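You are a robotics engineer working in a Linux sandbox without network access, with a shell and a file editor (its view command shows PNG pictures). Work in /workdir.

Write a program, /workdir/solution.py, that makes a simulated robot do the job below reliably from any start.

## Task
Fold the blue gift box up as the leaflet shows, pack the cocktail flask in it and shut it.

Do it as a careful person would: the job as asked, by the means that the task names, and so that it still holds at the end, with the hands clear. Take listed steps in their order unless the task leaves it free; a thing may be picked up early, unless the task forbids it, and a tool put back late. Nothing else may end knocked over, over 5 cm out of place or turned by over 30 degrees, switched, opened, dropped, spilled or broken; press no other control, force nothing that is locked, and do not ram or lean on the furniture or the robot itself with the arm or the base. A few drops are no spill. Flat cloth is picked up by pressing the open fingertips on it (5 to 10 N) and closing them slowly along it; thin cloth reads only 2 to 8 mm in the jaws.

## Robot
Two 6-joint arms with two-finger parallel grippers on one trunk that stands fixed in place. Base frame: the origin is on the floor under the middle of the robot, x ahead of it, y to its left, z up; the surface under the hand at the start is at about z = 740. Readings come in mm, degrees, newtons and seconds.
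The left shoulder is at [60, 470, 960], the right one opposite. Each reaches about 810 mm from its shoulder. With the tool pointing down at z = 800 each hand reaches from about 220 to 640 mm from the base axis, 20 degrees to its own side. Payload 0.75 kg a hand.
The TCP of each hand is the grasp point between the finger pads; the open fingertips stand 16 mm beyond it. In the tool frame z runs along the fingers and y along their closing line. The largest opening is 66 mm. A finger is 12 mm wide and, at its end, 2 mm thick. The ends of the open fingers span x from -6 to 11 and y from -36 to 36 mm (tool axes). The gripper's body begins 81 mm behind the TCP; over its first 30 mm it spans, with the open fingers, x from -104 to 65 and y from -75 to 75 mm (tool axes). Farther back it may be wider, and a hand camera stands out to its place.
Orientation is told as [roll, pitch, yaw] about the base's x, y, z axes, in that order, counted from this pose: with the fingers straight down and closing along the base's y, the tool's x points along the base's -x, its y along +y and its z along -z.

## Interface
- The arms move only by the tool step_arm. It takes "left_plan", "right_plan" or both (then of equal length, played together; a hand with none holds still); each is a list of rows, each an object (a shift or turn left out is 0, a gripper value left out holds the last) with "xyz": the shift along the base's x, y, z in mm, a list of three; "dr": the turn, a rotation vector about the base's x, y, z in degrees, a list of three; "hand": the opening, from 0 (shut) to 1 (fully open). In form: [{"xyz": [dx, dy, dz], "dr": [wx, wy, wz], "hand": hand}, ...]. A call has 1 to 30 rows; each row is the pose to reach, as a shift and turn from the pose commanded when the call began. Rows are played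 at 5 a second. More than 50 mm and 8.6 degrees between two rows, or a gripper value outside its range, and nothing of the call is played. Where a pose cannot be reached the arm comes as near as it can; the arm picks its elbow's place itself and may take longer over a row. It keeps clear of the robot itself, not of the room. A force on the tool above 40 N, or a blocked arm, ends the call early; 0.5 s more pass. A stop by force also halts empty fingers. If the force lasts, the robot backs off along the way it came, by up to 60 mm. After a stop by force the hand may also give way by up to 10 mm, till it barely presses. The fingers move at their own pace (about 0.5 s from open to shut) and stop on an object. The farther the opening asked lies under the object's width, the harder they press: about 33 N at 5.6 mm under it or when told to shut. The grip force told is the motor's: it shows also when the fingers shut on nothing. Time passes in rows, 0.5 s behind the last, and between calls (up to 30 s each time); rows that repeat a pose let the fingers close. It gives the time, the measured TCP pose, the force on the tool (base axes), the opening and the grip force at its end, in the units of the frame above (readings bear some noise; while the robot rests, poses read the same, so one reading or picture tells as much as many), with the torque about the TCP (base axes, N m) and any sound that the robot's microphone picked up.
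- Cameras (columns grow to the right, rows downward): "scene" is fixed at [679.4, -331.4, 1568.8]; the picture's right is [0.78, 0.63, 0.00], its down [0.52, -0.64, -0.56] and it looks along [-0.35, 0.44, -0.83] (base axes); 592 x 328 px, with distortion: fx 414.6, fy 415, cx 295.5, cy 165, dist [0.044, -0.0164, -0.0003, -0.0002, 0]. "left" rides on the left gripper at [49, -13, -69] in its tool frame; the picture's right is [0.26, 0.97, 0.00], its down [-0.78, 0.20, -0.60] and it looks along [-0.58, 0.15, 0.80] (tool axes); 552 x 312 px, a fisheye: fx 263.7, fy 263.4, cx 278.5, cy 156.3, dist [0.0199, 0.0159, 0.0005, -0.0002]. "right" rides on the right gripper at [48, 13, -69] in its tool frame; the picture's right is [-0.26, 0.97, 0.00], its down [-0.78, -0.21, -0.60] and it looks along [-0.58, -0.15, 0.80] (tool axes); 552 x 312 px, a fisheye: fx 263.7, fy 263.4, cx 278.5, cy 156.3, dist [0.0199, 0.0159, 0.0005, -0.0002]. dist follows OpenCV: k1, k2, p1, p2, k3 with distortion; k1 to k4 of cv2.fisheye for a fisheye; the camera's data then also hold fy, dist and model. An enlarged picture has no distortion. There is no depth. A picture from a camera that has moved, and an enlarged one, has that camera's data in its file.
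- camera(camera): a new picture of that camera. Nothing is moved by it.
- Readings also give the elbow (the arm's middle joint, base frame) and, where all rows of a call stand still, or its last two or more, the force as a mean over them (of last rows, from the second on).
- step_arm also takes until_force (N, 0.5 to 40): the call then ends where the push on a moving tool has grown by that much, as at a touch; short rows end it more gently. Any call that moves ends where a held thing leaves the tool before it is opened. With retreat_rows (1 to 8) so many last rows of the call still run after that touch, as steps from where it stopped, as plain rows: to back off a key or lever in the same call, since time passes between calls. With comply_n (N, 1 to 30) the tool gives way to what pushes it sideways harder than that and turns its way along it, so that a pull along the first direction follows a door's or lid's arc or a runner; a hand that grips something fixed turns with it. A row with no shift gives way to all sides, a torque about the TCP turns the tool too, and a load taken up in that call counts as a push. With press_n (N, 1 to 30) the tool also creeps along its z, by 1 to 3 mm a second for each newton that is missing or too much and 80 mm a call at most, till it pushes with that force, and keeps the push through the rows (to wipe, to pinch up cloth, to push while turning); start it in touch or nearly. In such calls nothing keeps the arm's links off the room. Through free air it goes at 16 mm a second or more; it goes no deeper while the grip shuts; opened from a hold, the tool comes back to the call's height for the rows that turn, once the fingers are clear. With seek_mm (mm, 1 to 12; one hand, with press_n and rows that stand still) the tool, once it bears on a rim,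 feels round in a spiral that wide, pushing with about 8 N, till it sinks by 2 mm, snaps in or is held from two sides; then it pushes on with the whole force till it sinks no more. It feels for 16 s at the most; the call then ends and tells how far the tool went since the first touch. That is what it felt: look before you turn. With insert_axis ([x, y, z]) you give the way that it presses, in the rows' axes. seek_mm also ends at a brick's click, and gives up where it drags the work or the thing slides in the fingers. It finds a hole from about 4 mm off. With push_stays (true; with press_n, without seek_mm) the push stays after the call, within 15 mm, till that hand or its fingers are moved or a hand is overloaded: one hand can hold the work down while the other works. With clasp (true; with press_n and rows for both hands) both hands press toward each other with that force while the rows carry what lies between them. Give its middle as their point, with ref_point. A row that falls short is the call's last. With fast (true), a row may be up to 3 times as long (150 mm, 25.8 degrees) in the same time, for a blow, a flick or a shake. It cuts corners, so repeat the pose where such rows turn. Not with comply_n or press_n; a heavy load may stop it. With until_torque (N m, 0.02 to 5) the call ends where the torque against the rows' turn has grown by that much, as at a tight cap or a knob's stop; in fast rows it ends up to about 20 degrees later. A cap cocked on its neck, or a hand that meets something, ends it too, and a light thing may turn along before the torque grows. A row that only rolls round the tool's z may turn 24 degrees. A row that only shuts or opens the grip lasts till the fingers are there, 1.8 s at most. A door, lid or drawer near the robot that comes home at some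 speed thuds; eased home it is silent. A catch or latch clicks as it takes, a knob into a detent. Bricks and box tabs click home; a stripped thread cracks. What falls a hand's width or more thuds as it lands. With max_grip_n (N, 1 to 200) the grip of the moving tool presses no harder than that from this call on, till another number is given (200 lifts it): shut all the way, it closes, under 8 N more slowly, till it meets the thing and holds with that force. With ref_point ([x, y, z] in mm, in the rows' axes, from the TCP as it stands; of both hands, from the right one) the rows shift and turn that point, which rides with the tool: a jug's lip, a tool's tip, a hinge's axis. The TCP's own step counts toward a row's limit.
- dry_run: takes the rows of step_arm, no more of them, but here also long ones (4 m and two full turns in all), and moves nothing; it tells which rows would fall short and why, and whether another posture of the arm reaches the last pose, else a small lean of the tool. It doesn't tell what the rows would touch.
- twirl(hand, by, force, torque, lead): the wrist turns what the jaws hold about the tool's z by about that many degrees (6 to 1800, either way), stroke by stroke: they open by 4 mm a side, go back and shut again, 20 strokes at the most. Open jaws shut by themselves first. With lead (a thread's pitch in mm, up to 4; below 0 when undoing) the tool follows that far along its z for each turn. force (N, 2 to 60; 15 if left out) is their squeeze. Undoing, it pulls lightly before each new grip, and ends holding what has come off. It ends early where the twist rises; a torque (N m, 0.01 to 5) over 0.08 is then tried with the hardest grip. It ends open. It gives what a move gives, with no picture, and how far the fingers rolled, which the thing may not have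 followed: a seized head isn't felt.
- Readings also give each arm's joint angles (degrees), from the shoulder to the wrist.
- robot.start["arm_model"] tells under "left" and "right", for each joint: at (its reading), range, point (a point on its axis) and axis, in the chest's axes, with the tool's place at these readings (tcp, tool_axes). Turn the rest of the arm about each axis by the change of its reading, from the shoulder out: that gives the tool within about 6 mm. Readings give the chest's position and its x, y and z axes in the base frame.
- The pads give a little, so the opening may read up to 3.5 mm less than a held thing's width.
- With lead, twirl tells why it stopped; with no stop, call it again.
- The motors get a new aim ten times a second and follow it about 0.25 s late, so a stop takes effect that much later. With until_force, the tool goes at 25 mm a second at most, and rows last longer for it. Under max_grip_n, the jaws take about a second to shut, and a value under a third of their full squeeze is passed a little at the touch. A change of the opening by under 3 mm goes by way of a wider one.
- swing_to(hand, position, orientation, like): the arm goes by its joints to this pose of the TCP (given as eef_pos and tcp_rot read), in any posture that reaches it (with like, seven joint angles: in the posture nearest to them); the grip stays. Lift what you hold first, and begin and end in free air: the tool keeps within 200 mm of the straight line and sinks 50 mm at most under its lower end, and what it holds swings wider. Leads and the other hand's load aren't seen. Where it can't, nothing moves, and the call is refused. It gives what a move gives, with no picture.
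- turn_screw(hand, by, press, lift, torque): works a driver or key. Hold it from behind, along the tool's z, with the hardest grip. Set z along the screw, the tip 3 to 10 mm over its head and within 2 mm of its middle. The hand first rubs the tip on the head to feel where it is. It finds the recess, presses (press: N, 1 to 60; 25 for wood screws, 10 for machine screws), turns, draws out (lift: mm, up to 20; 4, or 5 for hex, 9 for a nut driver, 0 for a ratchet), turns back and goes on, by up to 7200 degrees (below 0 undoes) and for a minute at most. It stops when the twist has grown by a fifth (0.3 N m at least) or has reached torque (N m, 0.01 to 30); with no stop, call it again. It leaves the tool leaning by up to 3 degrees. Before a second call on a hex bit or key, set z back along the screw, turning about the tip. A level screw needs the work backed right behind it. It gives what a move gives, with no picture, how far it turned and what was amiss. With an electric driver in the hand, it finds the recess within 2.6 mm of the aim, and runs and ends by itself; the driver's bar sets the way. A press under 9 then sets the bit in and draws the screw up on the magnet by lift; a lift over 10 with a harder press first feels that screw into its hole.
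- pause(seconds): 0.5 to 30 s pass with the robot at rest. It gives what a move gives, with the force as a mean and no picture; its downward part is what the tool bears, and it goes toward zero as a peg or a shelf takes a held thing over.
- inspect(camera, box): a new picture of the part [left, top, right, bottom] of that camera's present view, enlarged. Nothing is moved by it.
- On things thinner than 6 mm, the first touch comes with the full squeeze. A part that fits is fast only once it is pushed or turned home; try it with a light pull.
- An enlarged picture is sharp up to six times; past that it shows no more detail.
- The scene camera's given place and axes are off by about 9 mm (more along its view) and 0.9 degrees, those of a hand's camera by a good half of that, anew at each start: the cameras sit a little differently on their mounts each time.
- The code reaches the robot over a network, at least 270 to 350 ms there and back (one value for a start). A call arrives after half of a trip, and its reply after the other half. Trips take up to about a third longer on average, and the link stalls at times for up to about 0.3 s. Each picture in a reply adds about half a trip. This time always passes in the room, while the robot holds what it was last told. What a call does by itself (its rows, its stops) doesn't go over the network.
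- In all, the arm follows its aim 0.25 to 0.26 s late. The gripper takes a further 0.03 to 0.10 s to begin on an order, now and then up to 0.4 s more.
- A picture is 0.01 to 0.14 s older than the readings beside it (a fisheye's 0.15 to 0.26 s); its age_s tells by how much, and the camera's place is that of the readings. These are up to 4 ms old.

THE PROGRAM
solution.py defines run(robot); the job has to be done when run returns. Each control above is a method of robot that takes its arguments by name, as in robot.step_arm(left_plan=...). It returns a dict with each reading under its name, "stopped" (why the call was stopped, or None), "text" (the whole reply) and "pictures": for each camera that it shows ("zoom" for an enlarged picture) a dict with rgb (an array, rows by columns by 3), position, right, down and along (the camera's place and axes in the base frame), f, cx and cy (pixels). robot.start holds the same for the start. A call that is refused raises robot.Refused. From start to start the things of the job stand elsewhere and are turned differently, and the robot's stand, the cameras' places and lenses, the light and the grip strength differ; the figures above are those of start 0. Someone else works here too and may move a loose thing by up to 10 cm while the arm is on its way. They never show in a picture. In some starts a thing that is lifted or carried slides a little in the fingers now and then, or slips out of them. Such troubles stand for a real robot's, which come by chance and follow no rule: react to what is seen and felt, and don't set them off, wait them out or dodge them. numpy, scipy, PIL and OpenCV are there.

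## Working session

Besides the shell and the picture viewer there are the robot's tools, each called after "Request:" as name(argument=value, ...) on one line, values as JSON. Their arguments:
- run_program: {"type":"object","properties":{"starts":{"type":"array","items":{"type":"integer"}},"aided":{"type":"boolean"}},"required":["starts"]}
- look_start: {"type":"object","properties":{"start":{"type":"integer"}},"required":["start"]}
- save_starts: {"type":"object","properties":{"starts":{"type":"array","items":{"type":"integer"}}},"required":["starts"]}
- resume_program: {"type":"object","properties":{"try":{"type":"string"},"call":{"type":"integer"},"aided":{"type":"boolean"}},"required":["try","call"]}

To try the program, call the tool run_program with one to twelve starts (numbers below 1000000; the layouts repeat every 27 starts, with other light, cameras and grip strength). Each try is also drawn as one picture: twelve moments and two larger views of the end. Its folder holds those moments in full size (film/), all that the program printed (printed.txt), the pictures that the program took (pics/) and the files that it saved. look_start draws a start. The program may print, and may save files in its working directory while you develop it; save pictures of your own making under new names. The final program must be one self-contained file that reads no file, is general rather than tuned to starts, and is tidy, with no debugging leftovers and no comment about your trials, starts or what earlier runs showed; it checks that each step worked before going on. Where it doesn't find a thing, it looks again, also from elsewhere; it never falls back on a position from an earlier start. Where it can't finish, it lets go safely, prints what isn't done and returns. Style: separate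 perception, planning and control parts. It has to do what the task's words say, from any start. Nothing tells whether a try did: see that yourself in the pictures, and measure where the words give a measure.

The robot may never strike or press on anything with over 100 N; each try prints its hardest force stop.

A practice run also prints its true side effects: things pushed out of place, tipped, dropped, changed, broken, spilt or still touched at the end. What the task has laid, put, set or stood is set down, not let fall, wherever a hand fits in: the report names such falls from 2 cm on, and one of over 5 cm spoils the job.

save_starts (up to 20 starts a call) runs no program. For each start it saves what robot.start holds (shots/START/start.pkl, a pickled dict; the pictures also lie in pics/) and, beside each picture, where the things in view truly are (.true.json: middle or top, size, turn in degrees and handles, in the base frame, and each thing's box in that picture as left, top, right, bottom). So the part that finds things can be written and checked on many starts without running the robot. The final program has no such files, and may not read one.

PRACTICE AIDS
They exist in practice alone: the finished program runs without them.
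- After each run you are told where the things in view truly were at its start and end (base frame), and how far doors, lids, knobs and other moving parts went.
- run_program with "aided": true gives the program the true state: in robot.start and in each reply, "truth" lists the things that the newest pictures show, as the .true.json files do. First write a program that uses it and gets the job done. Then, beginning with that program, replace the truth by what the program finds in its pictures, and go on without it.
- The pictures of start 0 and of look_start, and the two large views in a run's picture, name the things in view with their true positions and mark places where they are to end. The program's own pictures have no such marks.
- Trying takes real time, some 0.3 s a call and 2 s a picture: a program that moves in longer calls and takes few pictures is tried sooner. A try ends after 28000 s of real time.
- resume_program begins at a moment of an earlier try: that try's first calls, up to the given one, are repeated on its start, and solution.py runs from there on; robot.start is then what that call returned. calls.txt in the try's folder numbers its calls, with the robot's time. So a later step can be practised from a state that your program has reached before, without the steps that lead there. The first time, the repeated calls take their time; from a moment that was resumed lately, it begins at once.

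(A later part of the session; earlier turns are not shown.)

```bash
cd /workdir && ls && wc -l src/*.py
```

```text
__pycache__
dev.py
devtools.py
kin0.py
lib0.py
mock.py
pics
runs
shots
solution.py
src
start0
tmp
vis0.py
   178 src/a_geom.py
   171 src/b_things.py
   429 src/c_sight.py
   169 src/d1_space.py
   368 src/d2_plans.py
   314 src/d3_tasks.py
   250 src/e_ctrl.py
   648 src/f_job.py
  2527 total
```

```bash
cd /workdir && cat src/f_job.py
```

```text
# ----------------------------------------------------------------------------
# The job
# ----------------------------------------------------------------------------
STILL, TOUCHED, PUSHED = (3.0, 3.0, 1.2), (6.0, 6.0, 3.0), (14.0, 14.0, 8.0)
LOST, ANYWHERE = (60.0, 60.0, 22.0), (110.0, 110.0, 90.0)
SLIDE_MISSES = ((7, 0, 0), (-7, 0, 0), (0, 0, 3), (0, 0, -3))
PINCH_SLANTS = (2.7, 3.3, 2.4, 3.8, 2.9, 2.0, 3.1)
ROCKS = ((6, 0), (14, 10), (14, -6), (18, 0), (20, 10), (20, -8), (24, 0), (24, 12), (26, 0))


class Worker:
    """What the hands and eyes can do, and what they know of the things."""

    def __init__(self, robot):
        self.rig = Rig(robot)
        self.eyes = Eyes(self.rig)
        self.arms, self.move = self.rig.arms, self.rig.move
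        self.box = self.world = self.held = self.picked = None
        self.places, self.drag_force = {}, 11.0

    def things(self):
        return np.vstack([self.box.points(), self.world.points])

    def around(self, hand):
        return np.vstack([self.world.points, self.arms[OTHER[hand]].shape.points])

    def go(self, hand, way, bend=1):
        self.rig.travel(hand, way, self.things(), bend, max_grip_n=200)

    def watch(self, hand, distance=400.0, azimuth=100.0, elevation=38.0, aim=(0, 0, 45)):
        """Take the hand out of the way, to where its camera sees the box."""
        things = np.vstack([self.box.points(), self.around(hand)])
        way = watch_way(hand, self.box.frame(*aim), things, distance, azimuth, elevation)
        if np.linalg.norm(way.tip - self.arms[hand].tip) > 25:
            self.go(hand, way)

    def look(self, spread=TOUCHED, loose=None):
        """Find the box anew. `loose` gives the creases that may have changed: (expected angle or None, doubt)."""
        standing = [name for name in ("front wall", "back wall") if self.box.angles[name] > 30]
        loose = {**dict.fromkeys(standing + ["lid"] * bool(standing), (None, 2.5)), **(loose or {})}
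        guess = self.box.changed({name: angle for name, (angle, _) in loose.items() if angle is not None})
        doubts = {name: doubt for name, (_, doubt) in loose.items()}
        self.box = self.find_box(guess, spread, doubts)

    def find_box(self, guess, spread, doubts):
        """Look where the box should be, then farther round, and at last also from elsewhere."""
        found = []
        for reach in (spread, LOST, ANYWHERE, ANYWHERE):
            if len(found) == 3:
                for hand in HANDS:
                    if self.idle(hand):
                        self.watch(hand, 500, 130)
            found.append(locate_box(self.eyes.views(guess.points(), 30 + 2 * reach[0]), guess, reach, doubts))
            box, agreeing = max(found, key=lambda pair: pair[1])
            self.note("agreeing %.2f" % found[-1][1]) if found[-1][1] < 0.7 else None
            if agreeing > 0.66 - 0.06 * len(found):
                return box
        raise Trouble("the box was not found")

    def idle(self, hand):
        return self.arms[hand].load is None and self.arms[hand].shape.distance(self.things()) > 15

    def approach(self, task):
        """Bring the hand to the start of a task, see that the box is still there, and return the option chosen."""
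        for _ in range(3):
            option, room = task.best(self.box, self.around(task.hand), 5.0)
            self.note("%s room %.0f" % (option, room))
            if room < -20:
                raise Trouble("the %s hand has no room for its work" % task.hand)
            self.go(task.hand, task.plan(self.box, option)[0][1][0], task.bend)
            before = self.box.points()
            if not self.held:
                self.look(STILL)
            if np.abs(self.box.points() - before).max() < 12:
                return option
        raise Trouble("the box does not stay in its place")

    def run(self, hand, steps):
        for name, ways in steps:
            for _ in range(3):
                if isinstance(ways, list):
                    done, ways = self.move({hand: ways}, step=12, free=[hand] * (name == "near")), ways[-1:]
                else:
                    done = self.rig.grip(hand, ways)
                self.note(name, hand)
                if "(%s hand): the force" % hand in str(self.rig.reply["stopped"]):
                    raise Trouble("the %s hand met something" % hand)
                if done:
                    break

    def prepare(self, task):
        """Approach a task; its steps, from where the hand then is."""
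        option = self.approach(task)
        return task.plan(self.box, option)[bool(self.held):]

    def perform(self, task):
        self.run(task.hand, self.prepare(task))

    def back_off(self, hand, distance=60.0):
        tip, axes = self.arms[hand].goal
        self.move({hand: [Way(tip), Way(tip + 6 * UP), Way(tip + 6 * UP - distance * axes[:, 2])]})

    def attach(self, hand):
        """From now on the box goes where this hand goes."""
        self.held = hand, *self.arms[hand].pose

    def holding(self, frame=None, lift=0.0, **more):
        """The holding hand's pose with the box in this frame."""
        (_, tip, axes), now = self.held, self.box.frame
        frame = frame or now
        return Way(frame(now.local(tip)) + lift * UP, frame.axes @ now.axes.T @ axes, **more)

    def turned_hold(self, point, rotation, **more):
        """The holding hand's pose, turned about a point of the box's frame."""
        (_, tip, axes), frame = self.held, self.box.frame
        turned = turn(frame.dir(rotation))
        return Way(frame(point) + turned @ (tip - frame(point)), turned @ axes, **more)

    def tilt_front_wall(self, angle):
        way = self.turned_hold(PANELS["front wall"].hinge, (0, angle - self.box.angles["front wall"], 0), push=-14 * UP, rows=3)
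        self.held, self.box = (self.held[0], way.tip, way.axes), self.box.changed({"front wall": angle})
        self.move({self.held[0]: way})

    def carry_box(self, target):
        hand, there = self.held[0], self.holding(target, rows=2)
        self.move({hand: [self.holding(lift=3), self.holding(target, lift=3)]}, step=15, swivel=4)
        self.move({hand: there})
        self.held, self.box = (hand, there.tip, there.axes), self.box.changed(frame=target)
        self.move({hand: self.holding(push=-20 * UP, rest=True, rows=3)})
        self.note("carried", hand)

    def let_go(self, gap=34.0):
        hand, self.held = self.held[0], None
        self.move({hand: Way(*self.arms[hand].pose, push=-2 * UP, rest=True, rows=2)})
        self.rig.grip(hand, gap, 2)
        self.back_off(hand, 70)


class Job(Worker):
    def stages(self):
        """The parts of the job: what each does, how, and which creases it may change."""
        def wall(name):
            return ("raise the %s wall" % name, partial(self.raise_wall, name),
                    [name + " wall"] + ["%s %s ear" % (hand, name) for hand in HANDS])

        def side(hand):
            return ("fold in the %s ears and raise that side" % hand, partial(self.prepare_side, hand),
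                    ["%s %s ear" % (hand, name) for name in ("front", "back")] + list(flap_of(hand)[:3]))

        return [("find the things", self.survey, []), ("clear the table", self.clear_table, []),
                wall("back"), wall("front"), side("left"), side("right"),
                ("lock the right wall", self.lock_right, flap_of("right")[:3]),
                ("lock the left wall", self.lock_left, flap_of("left")[:3]),
                ("pack the flask", self.pack_flask, []),
                ("fold in the wings of the lid", self.fold_wings, [hand + " lid wing" for hand in HANDS]),
                ("shut the lid", self.shut_lid, ["lid", "tuck flap"])]

    def do(self):
        """Work through the stages, each up to three times; gives what is left undone, and why."""
        stages = self.stages()
        for number, (_, stage, creases) in enumerate(stages):
            for attempt in range(3):
                try:
                    if attempt:
                        self.start_over(creases)
                    stage()
                    break
                except (Trouble, self.rig.robot.Refused) as trouble:
                    reason = str(trouble)
                    self.note("TROUBLE %s" % reason)
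                    self.release()
            else:
                return "%s (%s)" % ("; ".join(name for name, _, _ in stages[number:]), reason)
        return None

    def release(self):
        """Lay the flask back if a hand has it, let go of the box and draw both hands away."""
        self.held = None
        for hand, arm in self.arms.items():
            with suppress(Trouble, self.rig.robot.Refused):
                if arm.load is not None:
                    self.put_flask(hand, put_plan(*self.picked), self.picked[0])
                elif self.box and arm.shape.distance(self.box.points()) < 25:
                    arm.restart(arm.command if arm.sure else None)
                    self.move({hand: Way(*arm.pose, push=2 * UP, rest=True, rows=2)})
                    self.rig.grip(hand, min(arm.gap + 22, MAX_GAP))
                    self.back_off(hand, 70)

    def start_over(self, creases):
        """See how the box has come to lie after a stage went wrong."""
        if self.world and self.places:
            for hand in HANDS:
                self.watch(hand)
            self.look(PUSHED, dict.fromkeys(creases, (None, 25)))

    # -- finding everything --------------------------------------------------
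    def survey(self):
        """Find the things roughly, then calibrate arms and cameras on the flat blank and find them well."""
        views = [shot.view for shot in self.eyes.first.values()]
        self.box = search_blank(views)
        self.find_world(views)
        for _ in range(3):
            for hand in HANDS:
                self.watch(hand, 520)
            shots = [self.eyes.shot(camera) for camera in CAMERAS]
            self.box = search_blank([shot.view for shot in shots] + views)
            for hand in HANDS:
                for way in survey_ways(hand, self.box.frame(50, 0, 0), self.world.fixed, self.arms[OTHER[hand]].shape):
                    self.go(hand, way)
                    shots.append(self.eyes.shot(hand))
                self.watch(hand, 520)
            shots.append(self.eyes.zoom(self.box.points(), 70))
            mounts, box, agreeing = self.calibrate(shots, search_blank([shot.view for shot in shots]))
            self.note("calibrated %.2f %s" % (agreeing, mounts.numbers))
            if agreeing > 0.55:
                self.eyes.mounts, self.box = mounts, box
                for hand, arm in self.arms.items():
                    arm.calibrate(mounts.builds[hand])
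                return self.find_world([mounts.view(shot) for shot in shots])
        raise Trouble("the flat box was not found")

    calibrate = staticmethod(calibrate)

    def find_world(self, views):
        leaflet, shown = search_leaflet(views[:3] + views[3::3])
        flask, seen = search_flask(views)
        standing = np.vstack([self.box.points(["base"]), flask_points(flask)[:45 * (seen > 0.5)]])
        self.world = World(table_outline(views, standing), leaflet, flask if seen > 0.5 else None)
        self.note("leaflet %s %.2f flask %s %.2f" % (leaflet.params(), shown, flask.params(), seen))

    def find_flask(self):
        """Look for the flask where it was, then all over the table, also from other sides."""
        for attempt in range(4):
            near = self.world.flask if attempt == 0 else None
            if attempt > 1:
                for hand in HANDS:
                    self.go(hand, watch_way(hand, vec(480, -50, TABLE_Z), np.vstack([self.box.points(), self.around(hand)]),
                                            450, 50 * attempt))
            area = MAP_CELLS[::20, ::20].reshape(-1, 3) + TABLE_Z * UP
            views = self.eyes.views(flask_points(near) if near else area, 110)
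            flask, seen = search_flask(views, near and near.origin)
            if seen > 0.6:
                self.world = self.world.with_flask(flask)
                return flask
        raise Trouble("the flask was not found")

    # -- the flask -----------------------------------------------------------
    def clear_table(self):
        """Choose where the box will lie for each part of the job, and take the flask out of the way."""
        empty = self.world.with_flask(None)
        self.places = {name: stage.find_place(empty, SLIDE_MISSES * ("wall" in name)) for name, stage in STAGES.items()}
        self.note("places %s" % [place.params() for place in self.places.values()])
        boxes = [Box(place, STAGES[name].work[0][0]) for name, place in self.places.items()]
        boxes += [box.changed(frame=frame) for box, stage in ((self.box, "back wall"), (boxes[0].changed(BACK_UP), "front wall"))
                  for frame in slide_path(box, self.places[stage], empty)]
        self.park_flask(boxes)

    def park_flask(self, boxes):
        """See that the flask lies clear of these boxes, where the right hand can take it to pack it."""
        tray, ground, margin = Box(self.places["lid"], TRAY), ground_of(boxes), 42.0
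        for attempt in range(10):
            flask, world = self.find_flask(), self.world
            packable = packing_grip(flask, tray, np.vstack([world.fixed, tray.raised()]))[1] >= 0
            if packable and flask_margin(flask, ground) > margin - 9:
                return
            things = np.vstack([world.fixed, self.box.raised()])
            hand, (grip, room) = "right", flask_grip("right", flask, things)
            if room >= 2 - attempt:
                place = find_parking(grip, ground, margin, tray, world)
                if place is None:
                    margin -= 12
                    continue
            else:
                hand, (grip, room) = "left", flask_grip("left", flask, things)
                place = room >= 2 - attempt and find_relay(grip, world)
            if not place:
                (hand, *option), room = nudge_move(flask, things)
                if room >= -3:
                    self.run(hand, self.reach_for_flask(hand, lambda flask: nudge_plan(flask, hand, *option)))
            elif self.pick_flask(hand, grip):
                self.put_flask(hand, put_plan(place, *grip), place)
            self.watch(hand, 520)
        raise Trouble("the flask could not be brought to a good place")

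    def reach_for_flask(self, hand, maker):
        """Go to the start of the plan that maker(flask) gives; that plan after a close look, or none if the flask has moved."""
        before = self.world.flask
        self.go(hand, maker(before)[0][1][0])
        flask = self.find_flask()
        self.note("flask at %s" % flask.params())
        return maker(flask) if np.abs(flask_points(flask) - flask_points(before)).max() < 20 else []

    def pick_flask(self, hand, grip):
        arm, plan = self.arms[hand], self.reach_for_flask(hand, lambda flask: pick_plan(flask, *grip))
< truncated lines 295-337 >
...6))

    # -- front and back wall -------------------------------------------------
    def raise_wall(self, wall):
        name, ear = wall + " wall", "left %s ear" % wall
        for slant in PINCH_SLANTS:
            if self.box.angles[name] > 66:
                return
            self.place_box(name)
            if self.box.angles[ear] < 12 and self.box.angles[name] < 12:
                lifted = self.pinch_ear(wall, slant)
                self.watch("left", 300)
                self.look(TOUCHED, {ear: (22 * lifted, 6)})
                if self.box.angles[ear] < 12:
                    continue
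            self.fold_wall(wall)
            self.watch("left")
            self.box = self.box.changed({name: 78})
            self.look(PUSHED, {name: (78, 20), ear: (-20, 20), "right %s ear" % wall: (0, 15)})
        raise Trouble("the %s did not stay up" % name)

    def place_box(self, name):
        """Slide the box until it lies well for this stage."""
        stage, target = STAGES[name], self.places[name]
        for attempt in range(9):
            if stage.room(self.box.frame, self.world) >= stage.room(target, self.world) - 1 - attempt:
                return
            path = slide_path(self.box, target, self.world)
            hand, option, count = slide_move(self.box, path, self.world)
            if hand is None:
                break
            self.watch(OTHER[hand], 520)
            slid = self.slide(hand, option, path[:count])
            expected = self.box.points()
            self.watch(hand)
            self.look(PUSHED)
            if slid and np.linalg.norm(self.box.points() - expected, axis=1).mean() > 60:
                self.drag_force = min(self.drag_force + 3, 17)
        raise Trouble("the box could not be slid to a good place")

    def slide(self, hand, option, path):
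        """Press two fingertips on the card and take the box along; True if the hand went all the way."""
        arm, push, slid = self.arms[hand], -self.drag_force * UP, False
        self.perform(Task(hand, press_plan, [option], enough=0))
        if np.abs(wrap(self.box.frame.params() - path[0].params())).max() < 15:
            ways = [press_plan(self.box.changed(frame=frame), hand, *option)[-1][1][0] for frame in path[1:]]
            slid = self.move({hand: [Way(vec(*way.tip[:2], arm.tip[2]), way.axes, push=push) for way in ways]}, step=15)
            self.note("dragged %.0f" % self.drag_force, hand)
            if slid:
                self.rig.insist(hand, vec(*arm.goal[0][:2], arm.tip[2]), arm.goal[1], push=push, most=14)
                self.move({hand: Way(*arm.pose, push=-3 * UP, rest=True, rows=3)})
            else:
                self.drag_force = max(self.drag_force - 4, 3)
            reached = np.argmin([np.abs(turn_of(way.axes @ arm.pose[1].T)).max() + np.linalg.norm(way.tip - arm.tip) for way in ways])
            self.box = self.box.changed(frame=path[reached + 1])
            self.note("slid to %s" % self.box.frame.params(), hand)
        self.back_off(hand)
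        return slid

    def pinch_ear(self, wall, slant, force=23.0):
        """Press one finger before the ear's crease, close the other on its edge and tilt the hand."""
        arm, steps = self.arms["left"], self.prepare(pinch_task(wall))
        pinch = Pinch(self.box, "left", wall)
        way, inner = pinch.way, pinch.inner
        self.run("left", steps[:-1])
        self.move({"left": [way(slant + 0.3, inner, 4), way(slant, inner, 3, rest=True),
                            way(slant, inner, 3, force=force, rest=True, rows=3)]}, step=4)
        self.note("down", "left")
        self.move({"left": way(slant, inner + 1, 3, 63, force, gap=40, rest=True, rows=5)}, max_grip_n=9)
        inner = pinch.along(arm)
        self.note("shut %.1f" % inner, "left")
        for lean in (3, 18, 28, 40, pinch.tilt):
            self.move({"left": way(-lean, inner, 3.5, arm.gap - 0.5, force * (1 - lean / 150))}, swivel=2.5)
            self.note("tilt %d" % lean, "left")
            if arm.gap < 41:
                break
        span = arm.gap
        self.move({"left": [way(-lean, inner, 5, span, gap=span + 3.5, rows=2), way(-lean, inner, 14, span, gap=MAX_GAP),
                            way(-lean / 2, inner, 70, span)]}, max_grip_n=200)
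        return lean >= 40

    def fold_wall(self, wall):
        """The right hand holds the base down while the left raises the wall by its ear."""
        self.perform(hold_task(wall))
        self.rig.bear("right", 18)
        self.attach("right")
        self.approach(wall_task(wall))
        steps = wall_plan(self.box, "left", wall)
        self.run("left", steps[1:5])
        gripped = self.arms["left"].gap > 0.8
        if gripped:
            self.move({"left": steps[5][1]})
            self.box = self.box.changed({wall + " wall": 72})
        self.held = None
        self.back_off("right", 110)
        self.watch("right")
        if gripped:
            self.move({"left": steps[6][1]})
            self.note("over", "left")
            self.rig.call("pause", seconds=15)
            self.move({"left": steps[7][1]})
            self.move({"left": steps[8][1]})
        else:
            self.rig.grip("left", 45)
            self.run("left", steps[:1])

    # -- ears and side walls -------------------------------------------------
    def prepare_side(self, hand):
        """With the other hand on the front wall, fold this side's ears in and raise its flap."""
        self.take_front_wall(OTHER[hand], self.places[hand + " flap"])
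        for wall in ("front", "back"):
            self.fold_ear(hand, wall)
        self.raise_flap(hand)
        if hand == "left":
            self.let_go()
            self.watch("right")
            self.look(TOUCHED, {"front wall": (None, 5), "back wall": (None, 4)})

    def take_front_wall(self, hand, target):
        """Grip the front wall from above and carry the box to the target."""
        there, holding = self.box.changed(frame=target), front_hold_task(hand)
        task = front_grip_task(hand)
        task.options = sorted(task.options, key=lambda option: -min(holding.room(there, self.world.points, option, 4),
                                                                    task.room(self.box, self.world.points, option, 4)))[:1]
        self.perform(task)
        self.expect_grip(hand, 0.8, "the front wall")
        self.attach(hand)
        self.tilt_front_wall(76)
        self.carry_box(target)
        self.look(TOUCHED, {"back wall": (None, 5), **{"%s %s ear" % (OTHER[hand], wall): (None, 8) for wall in ("front", "back")}})

    def expect_grip(self, hand, least, what):
        if self.arms[hand].gap < least:
            raise Trouble("the %s hand missed %s" % (hand, what))

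    def fold_ear(self, hand, wall):
        name = "%s %s ear" % (hand, wall)
        for _ in range(4):
            if self.box.angles[name] > 66:
                return
            self.perform(ear_task(hand, wall))
            self.watch(hand, 280)
            self.look(TOUCHED, {name: (78, 15), "back wall": (None, 6)})
        raise Trouble("the %s did not stay in" % name)

    def raise_flap(self, hand):
        """Tip the box so that a finger gets under the side flap, raise the flap and crease it over the ears."""
        holder, names, left = self.held[0], flap_of(hand), hand == "left"
        for _ in range(4):
            if self.box.angles[names[0]] > 30:
                return
            steps = self.prepare(side_task(hand, SideFlap.raising))
            tipped = self.turned_hold(vec(0, -194 if left else 90, 0), (7 if left else -10, 0, 0), rows=3)
            self.move({holder: [self.holding(rows=2), tipped]})
            self.note("tipped", holder)
            self.run(hand, steps[:2])
            self.move({holder: [self.holding(rows=4), self.holding(push=-18 * UP, rows=2)], hand: steps[2][1]})
            self.run(hand, steps[3:])
            self.box = self.box.changed(flap_angles(hand, 48, 34, 15))
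            self.watch(hand, 330, 125)
            self.look(TOUCHED, {names[0]: (48, 15), names[1]: (34, 8), names[2]: (15, 8), "back wall": (None, 6)})
        raise Trouble("the %s side did not stay up" % hand)

    def take_side_wall(self, hand):
        """Grip a locked side wall from above."""
        self.perform(side_grip_task(hand))
        self.expect_grip(hand, 5, "the side wall")
        self.attach(hand)

    def lock_right(self):
        """Roll the right inner wall in while the left hand holds the back wall upright."""
        if not self.held:
            self.take_front_wall("left", self.places["right flap"])
        steps = self.prepare(side_task("right", SideFlap.rolling))
        self.run("right", steps[:1])
        self.tilt_front_wall(93)
        self.let_go()
        self.box = self.box.changed({"front wall": 84})
        self.perform(draw_task("left"))
        self.box = self.box.changed({"back wall": 91})
        self.attach("left")
        self.roll_side("right", steps[1:])
        self.let_go()
        self.box = self.box.changed({"back wall": 87, "front wall": 87})
        self.watch("left")
        self.attach("right")
        self.look(TOUCHED, {"back wall": (87, 3), "lid": (None, 4)})

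    def lock_left(self):
        """Roll the left inner wall in while the right hand holds the locked wall."""
        if not self.held:
            self.take_side_wall("right")
        self.carry_box(self.places["left roll"])
        self.look(TOUCHED, {name: (None, 5) for name in flap_of("left")[:2]})
        self.roll_side("left", self.prepare(side_task("left", SideFlap.rolling)))
        self.let_go(24)
        self.watch("right")
        self.attach("left")
        self.look(TOUCHED, {"back wall": (87, 3), "lid": (None, 4)})
        self.carry_box(self.places["lid"])
        self.let_go(24)
        self.watch("left")
        self.look(TOUCHED, {"back wall": (87, 3), "lid": (None, 4)})

    def roll_side(self, hand, steps):
        """Curl the raised flap over the ears, squeeze it and rock it downward until the tab clicks into its slot."""
        frame, clicks = self.box.frame, self.rig.clicks
        self.run(hand, steps + [("shut", 0)])
        tip, axes = frame(frame.local(self.arms[hand].tip)[0], SIDE[hand] * 85, 16), steps[-1][1][-1].axes
        for force, lean in ROCKS:
            if self.rig.clicks > clicks:
                break
            self.move({hand: Way(tip, turn(frame.dir(SIDE[hand] * lean, 0, 0)) @ axes, push=-force * UP, rows=3)})
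            self.note("rock %d %d" % (force, lean), hand)
        self.move({hand: Way(tip, axes, push=-12 * UP, rest=True, rows=2)})
        if self.rig.clicks == clicks:
            raise Trouble("the tab of the %s wall did not click" % hand)
        self.box = self.box.changed(flap_angles(hand, 90, 85, 95, 90, 90))

    # -- the lid -------------------------------------------------------------
    def fold_wings(self):
        """Fold each wing in while the other hand holds the box by its side wall."""
        for hand in HANDS[::-1]:
            name = hand + " lid wing"
            for _ in range(4):
                if self.box.angles[name] > 87:
                    break
                if not self.held:
                    self.take_side_wall(OTHER[hand])
                    self.carry_box(self.places["lid"])
                    self.look(TOUCHED, {"back wall": (None, 3), "lid": (None, 4)})
                self.fold_wing(hand)
                self.box = self.box.changed({name: 94})
                self.watch(hand, 330, 140, aim=(30, SIDE[hand] * 30, 105))
                self.look(TOUCHED, {name: (94, 12), "back wall": (86, 4), "lid": (None, 4)})
            if self.box.angles[name] < 83:
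                raise Trouble("the %s did not stay in" % name)
            if self.held:
                self.let_go(30)
                self.watch(OTHER[hand])
                self.look()

    def fold_wing(self, hand):
        """Push a wing of the lid round, harder where the hand falls behind, and squeeze it flat."""
        arm, force = self.arms[hand], 2.0
        option = self.approach(wing_task(hand))
        wing = Wing(self.box, hand, *option)
        steps = wing.plan()
        self.run(hand, steps[1:2])
        for angle in wing.SWEEP:
            way, normal = wing.on(angle, force), wing.normal(angle)
            self.run(hand, [("wing", [way])])
            force = np.clip(force + 0.8 * (way.tip - arm.tip) @ normal * arm.stiffness(normal), 2.0, 6.0)
        self.run(hand, steps[3:])

    def shut_lid(self):
        if not self.lid_is_shut():
            self.fold_tuck()
            self.lead_tuck_in()
            self.watch("left")
            self.look(PUSHED, {"lid": (85, 15), "back wall": (90, 2)})
        if not self.lid_is_shut():
            raise Trouble("the lid did not stay shut")

    def lid_is_shut(self):
        return self.box.angles["lid"] + self.box.angles["back wall"] > 174

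    def fold_tuck(self):
        self.perform(tuck_task("left"))
        self.box = self.box.changed({"lid": 11, "tuck flap": 58})
        self.watch("left")
        self.watch("right", 300, 95, 22, (0, -30, 95))
        self.look(PUSHED, {"tuck flap": (58, 10), "back wall": (90, 2), "lid": (11, 8)})

    def lead_tuck_in(self):
        """Take the corner of lid and tuck flap in the jaws, turn it until the flap is behind the front wall, and press."""
        arm, (slant,) = self.arms["left"], self.approach(lid_task())

        def seen(lid, tuck):
            self.look(TOUCHED, {"lid": (lid - 1, 5), "tuck flap": (tuck, 10), "back wall": (91, 1)})
            return Corner(self.box, slant)

        def turn_to(lid):
            for ways in np.array_split(corner.turning(*arm.goal, lid), 1 + int(abs(lid - corner.lid) / 20)):
                self.run("left", [("turned", list(ways))])
                if np.linalg.norm(ways[-1].tip - arm.tip) > 10:
                    raise Trouble("the lid is blocked")

        corner = Corner(self.box, slant)
        span = corner.span
        self.run("left", corner.forming())
        corner = seen(corner.formed, Corner.TUCK - 3)
        turn_to(Corner.BEFORE_RIM)
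        corner = seen(Corner.BEFORE_RIM, self.box.angles["tuck flap"])
        for _ in range(2):
            if self.box.angles["tuck flap"] < 102:
                span -= np.clip((106 - self.box.angles["tuck flap"]) / 3, 4, 8)
                self.run("left", [("squeezed", span)])
                corner = seen(corner.lid, 105)
        if self.box.angles["tuck flap"] < 94:
            turn_to(35)
            self.box = self.box.changed({"lid": 30, "tuck flap": 60})
            raise Trouble("the tuck flap slipped out of the fingers")
        turn_to(Corner.INSIDE)
        self.run("left", corner.pressing(span))
        self.box = self.box.changed({"lid": 88, "tuck flap": 90})


def run(robot):
    undone = Job(robot).do()
    if undone:
        print("Not done:", undone)
```

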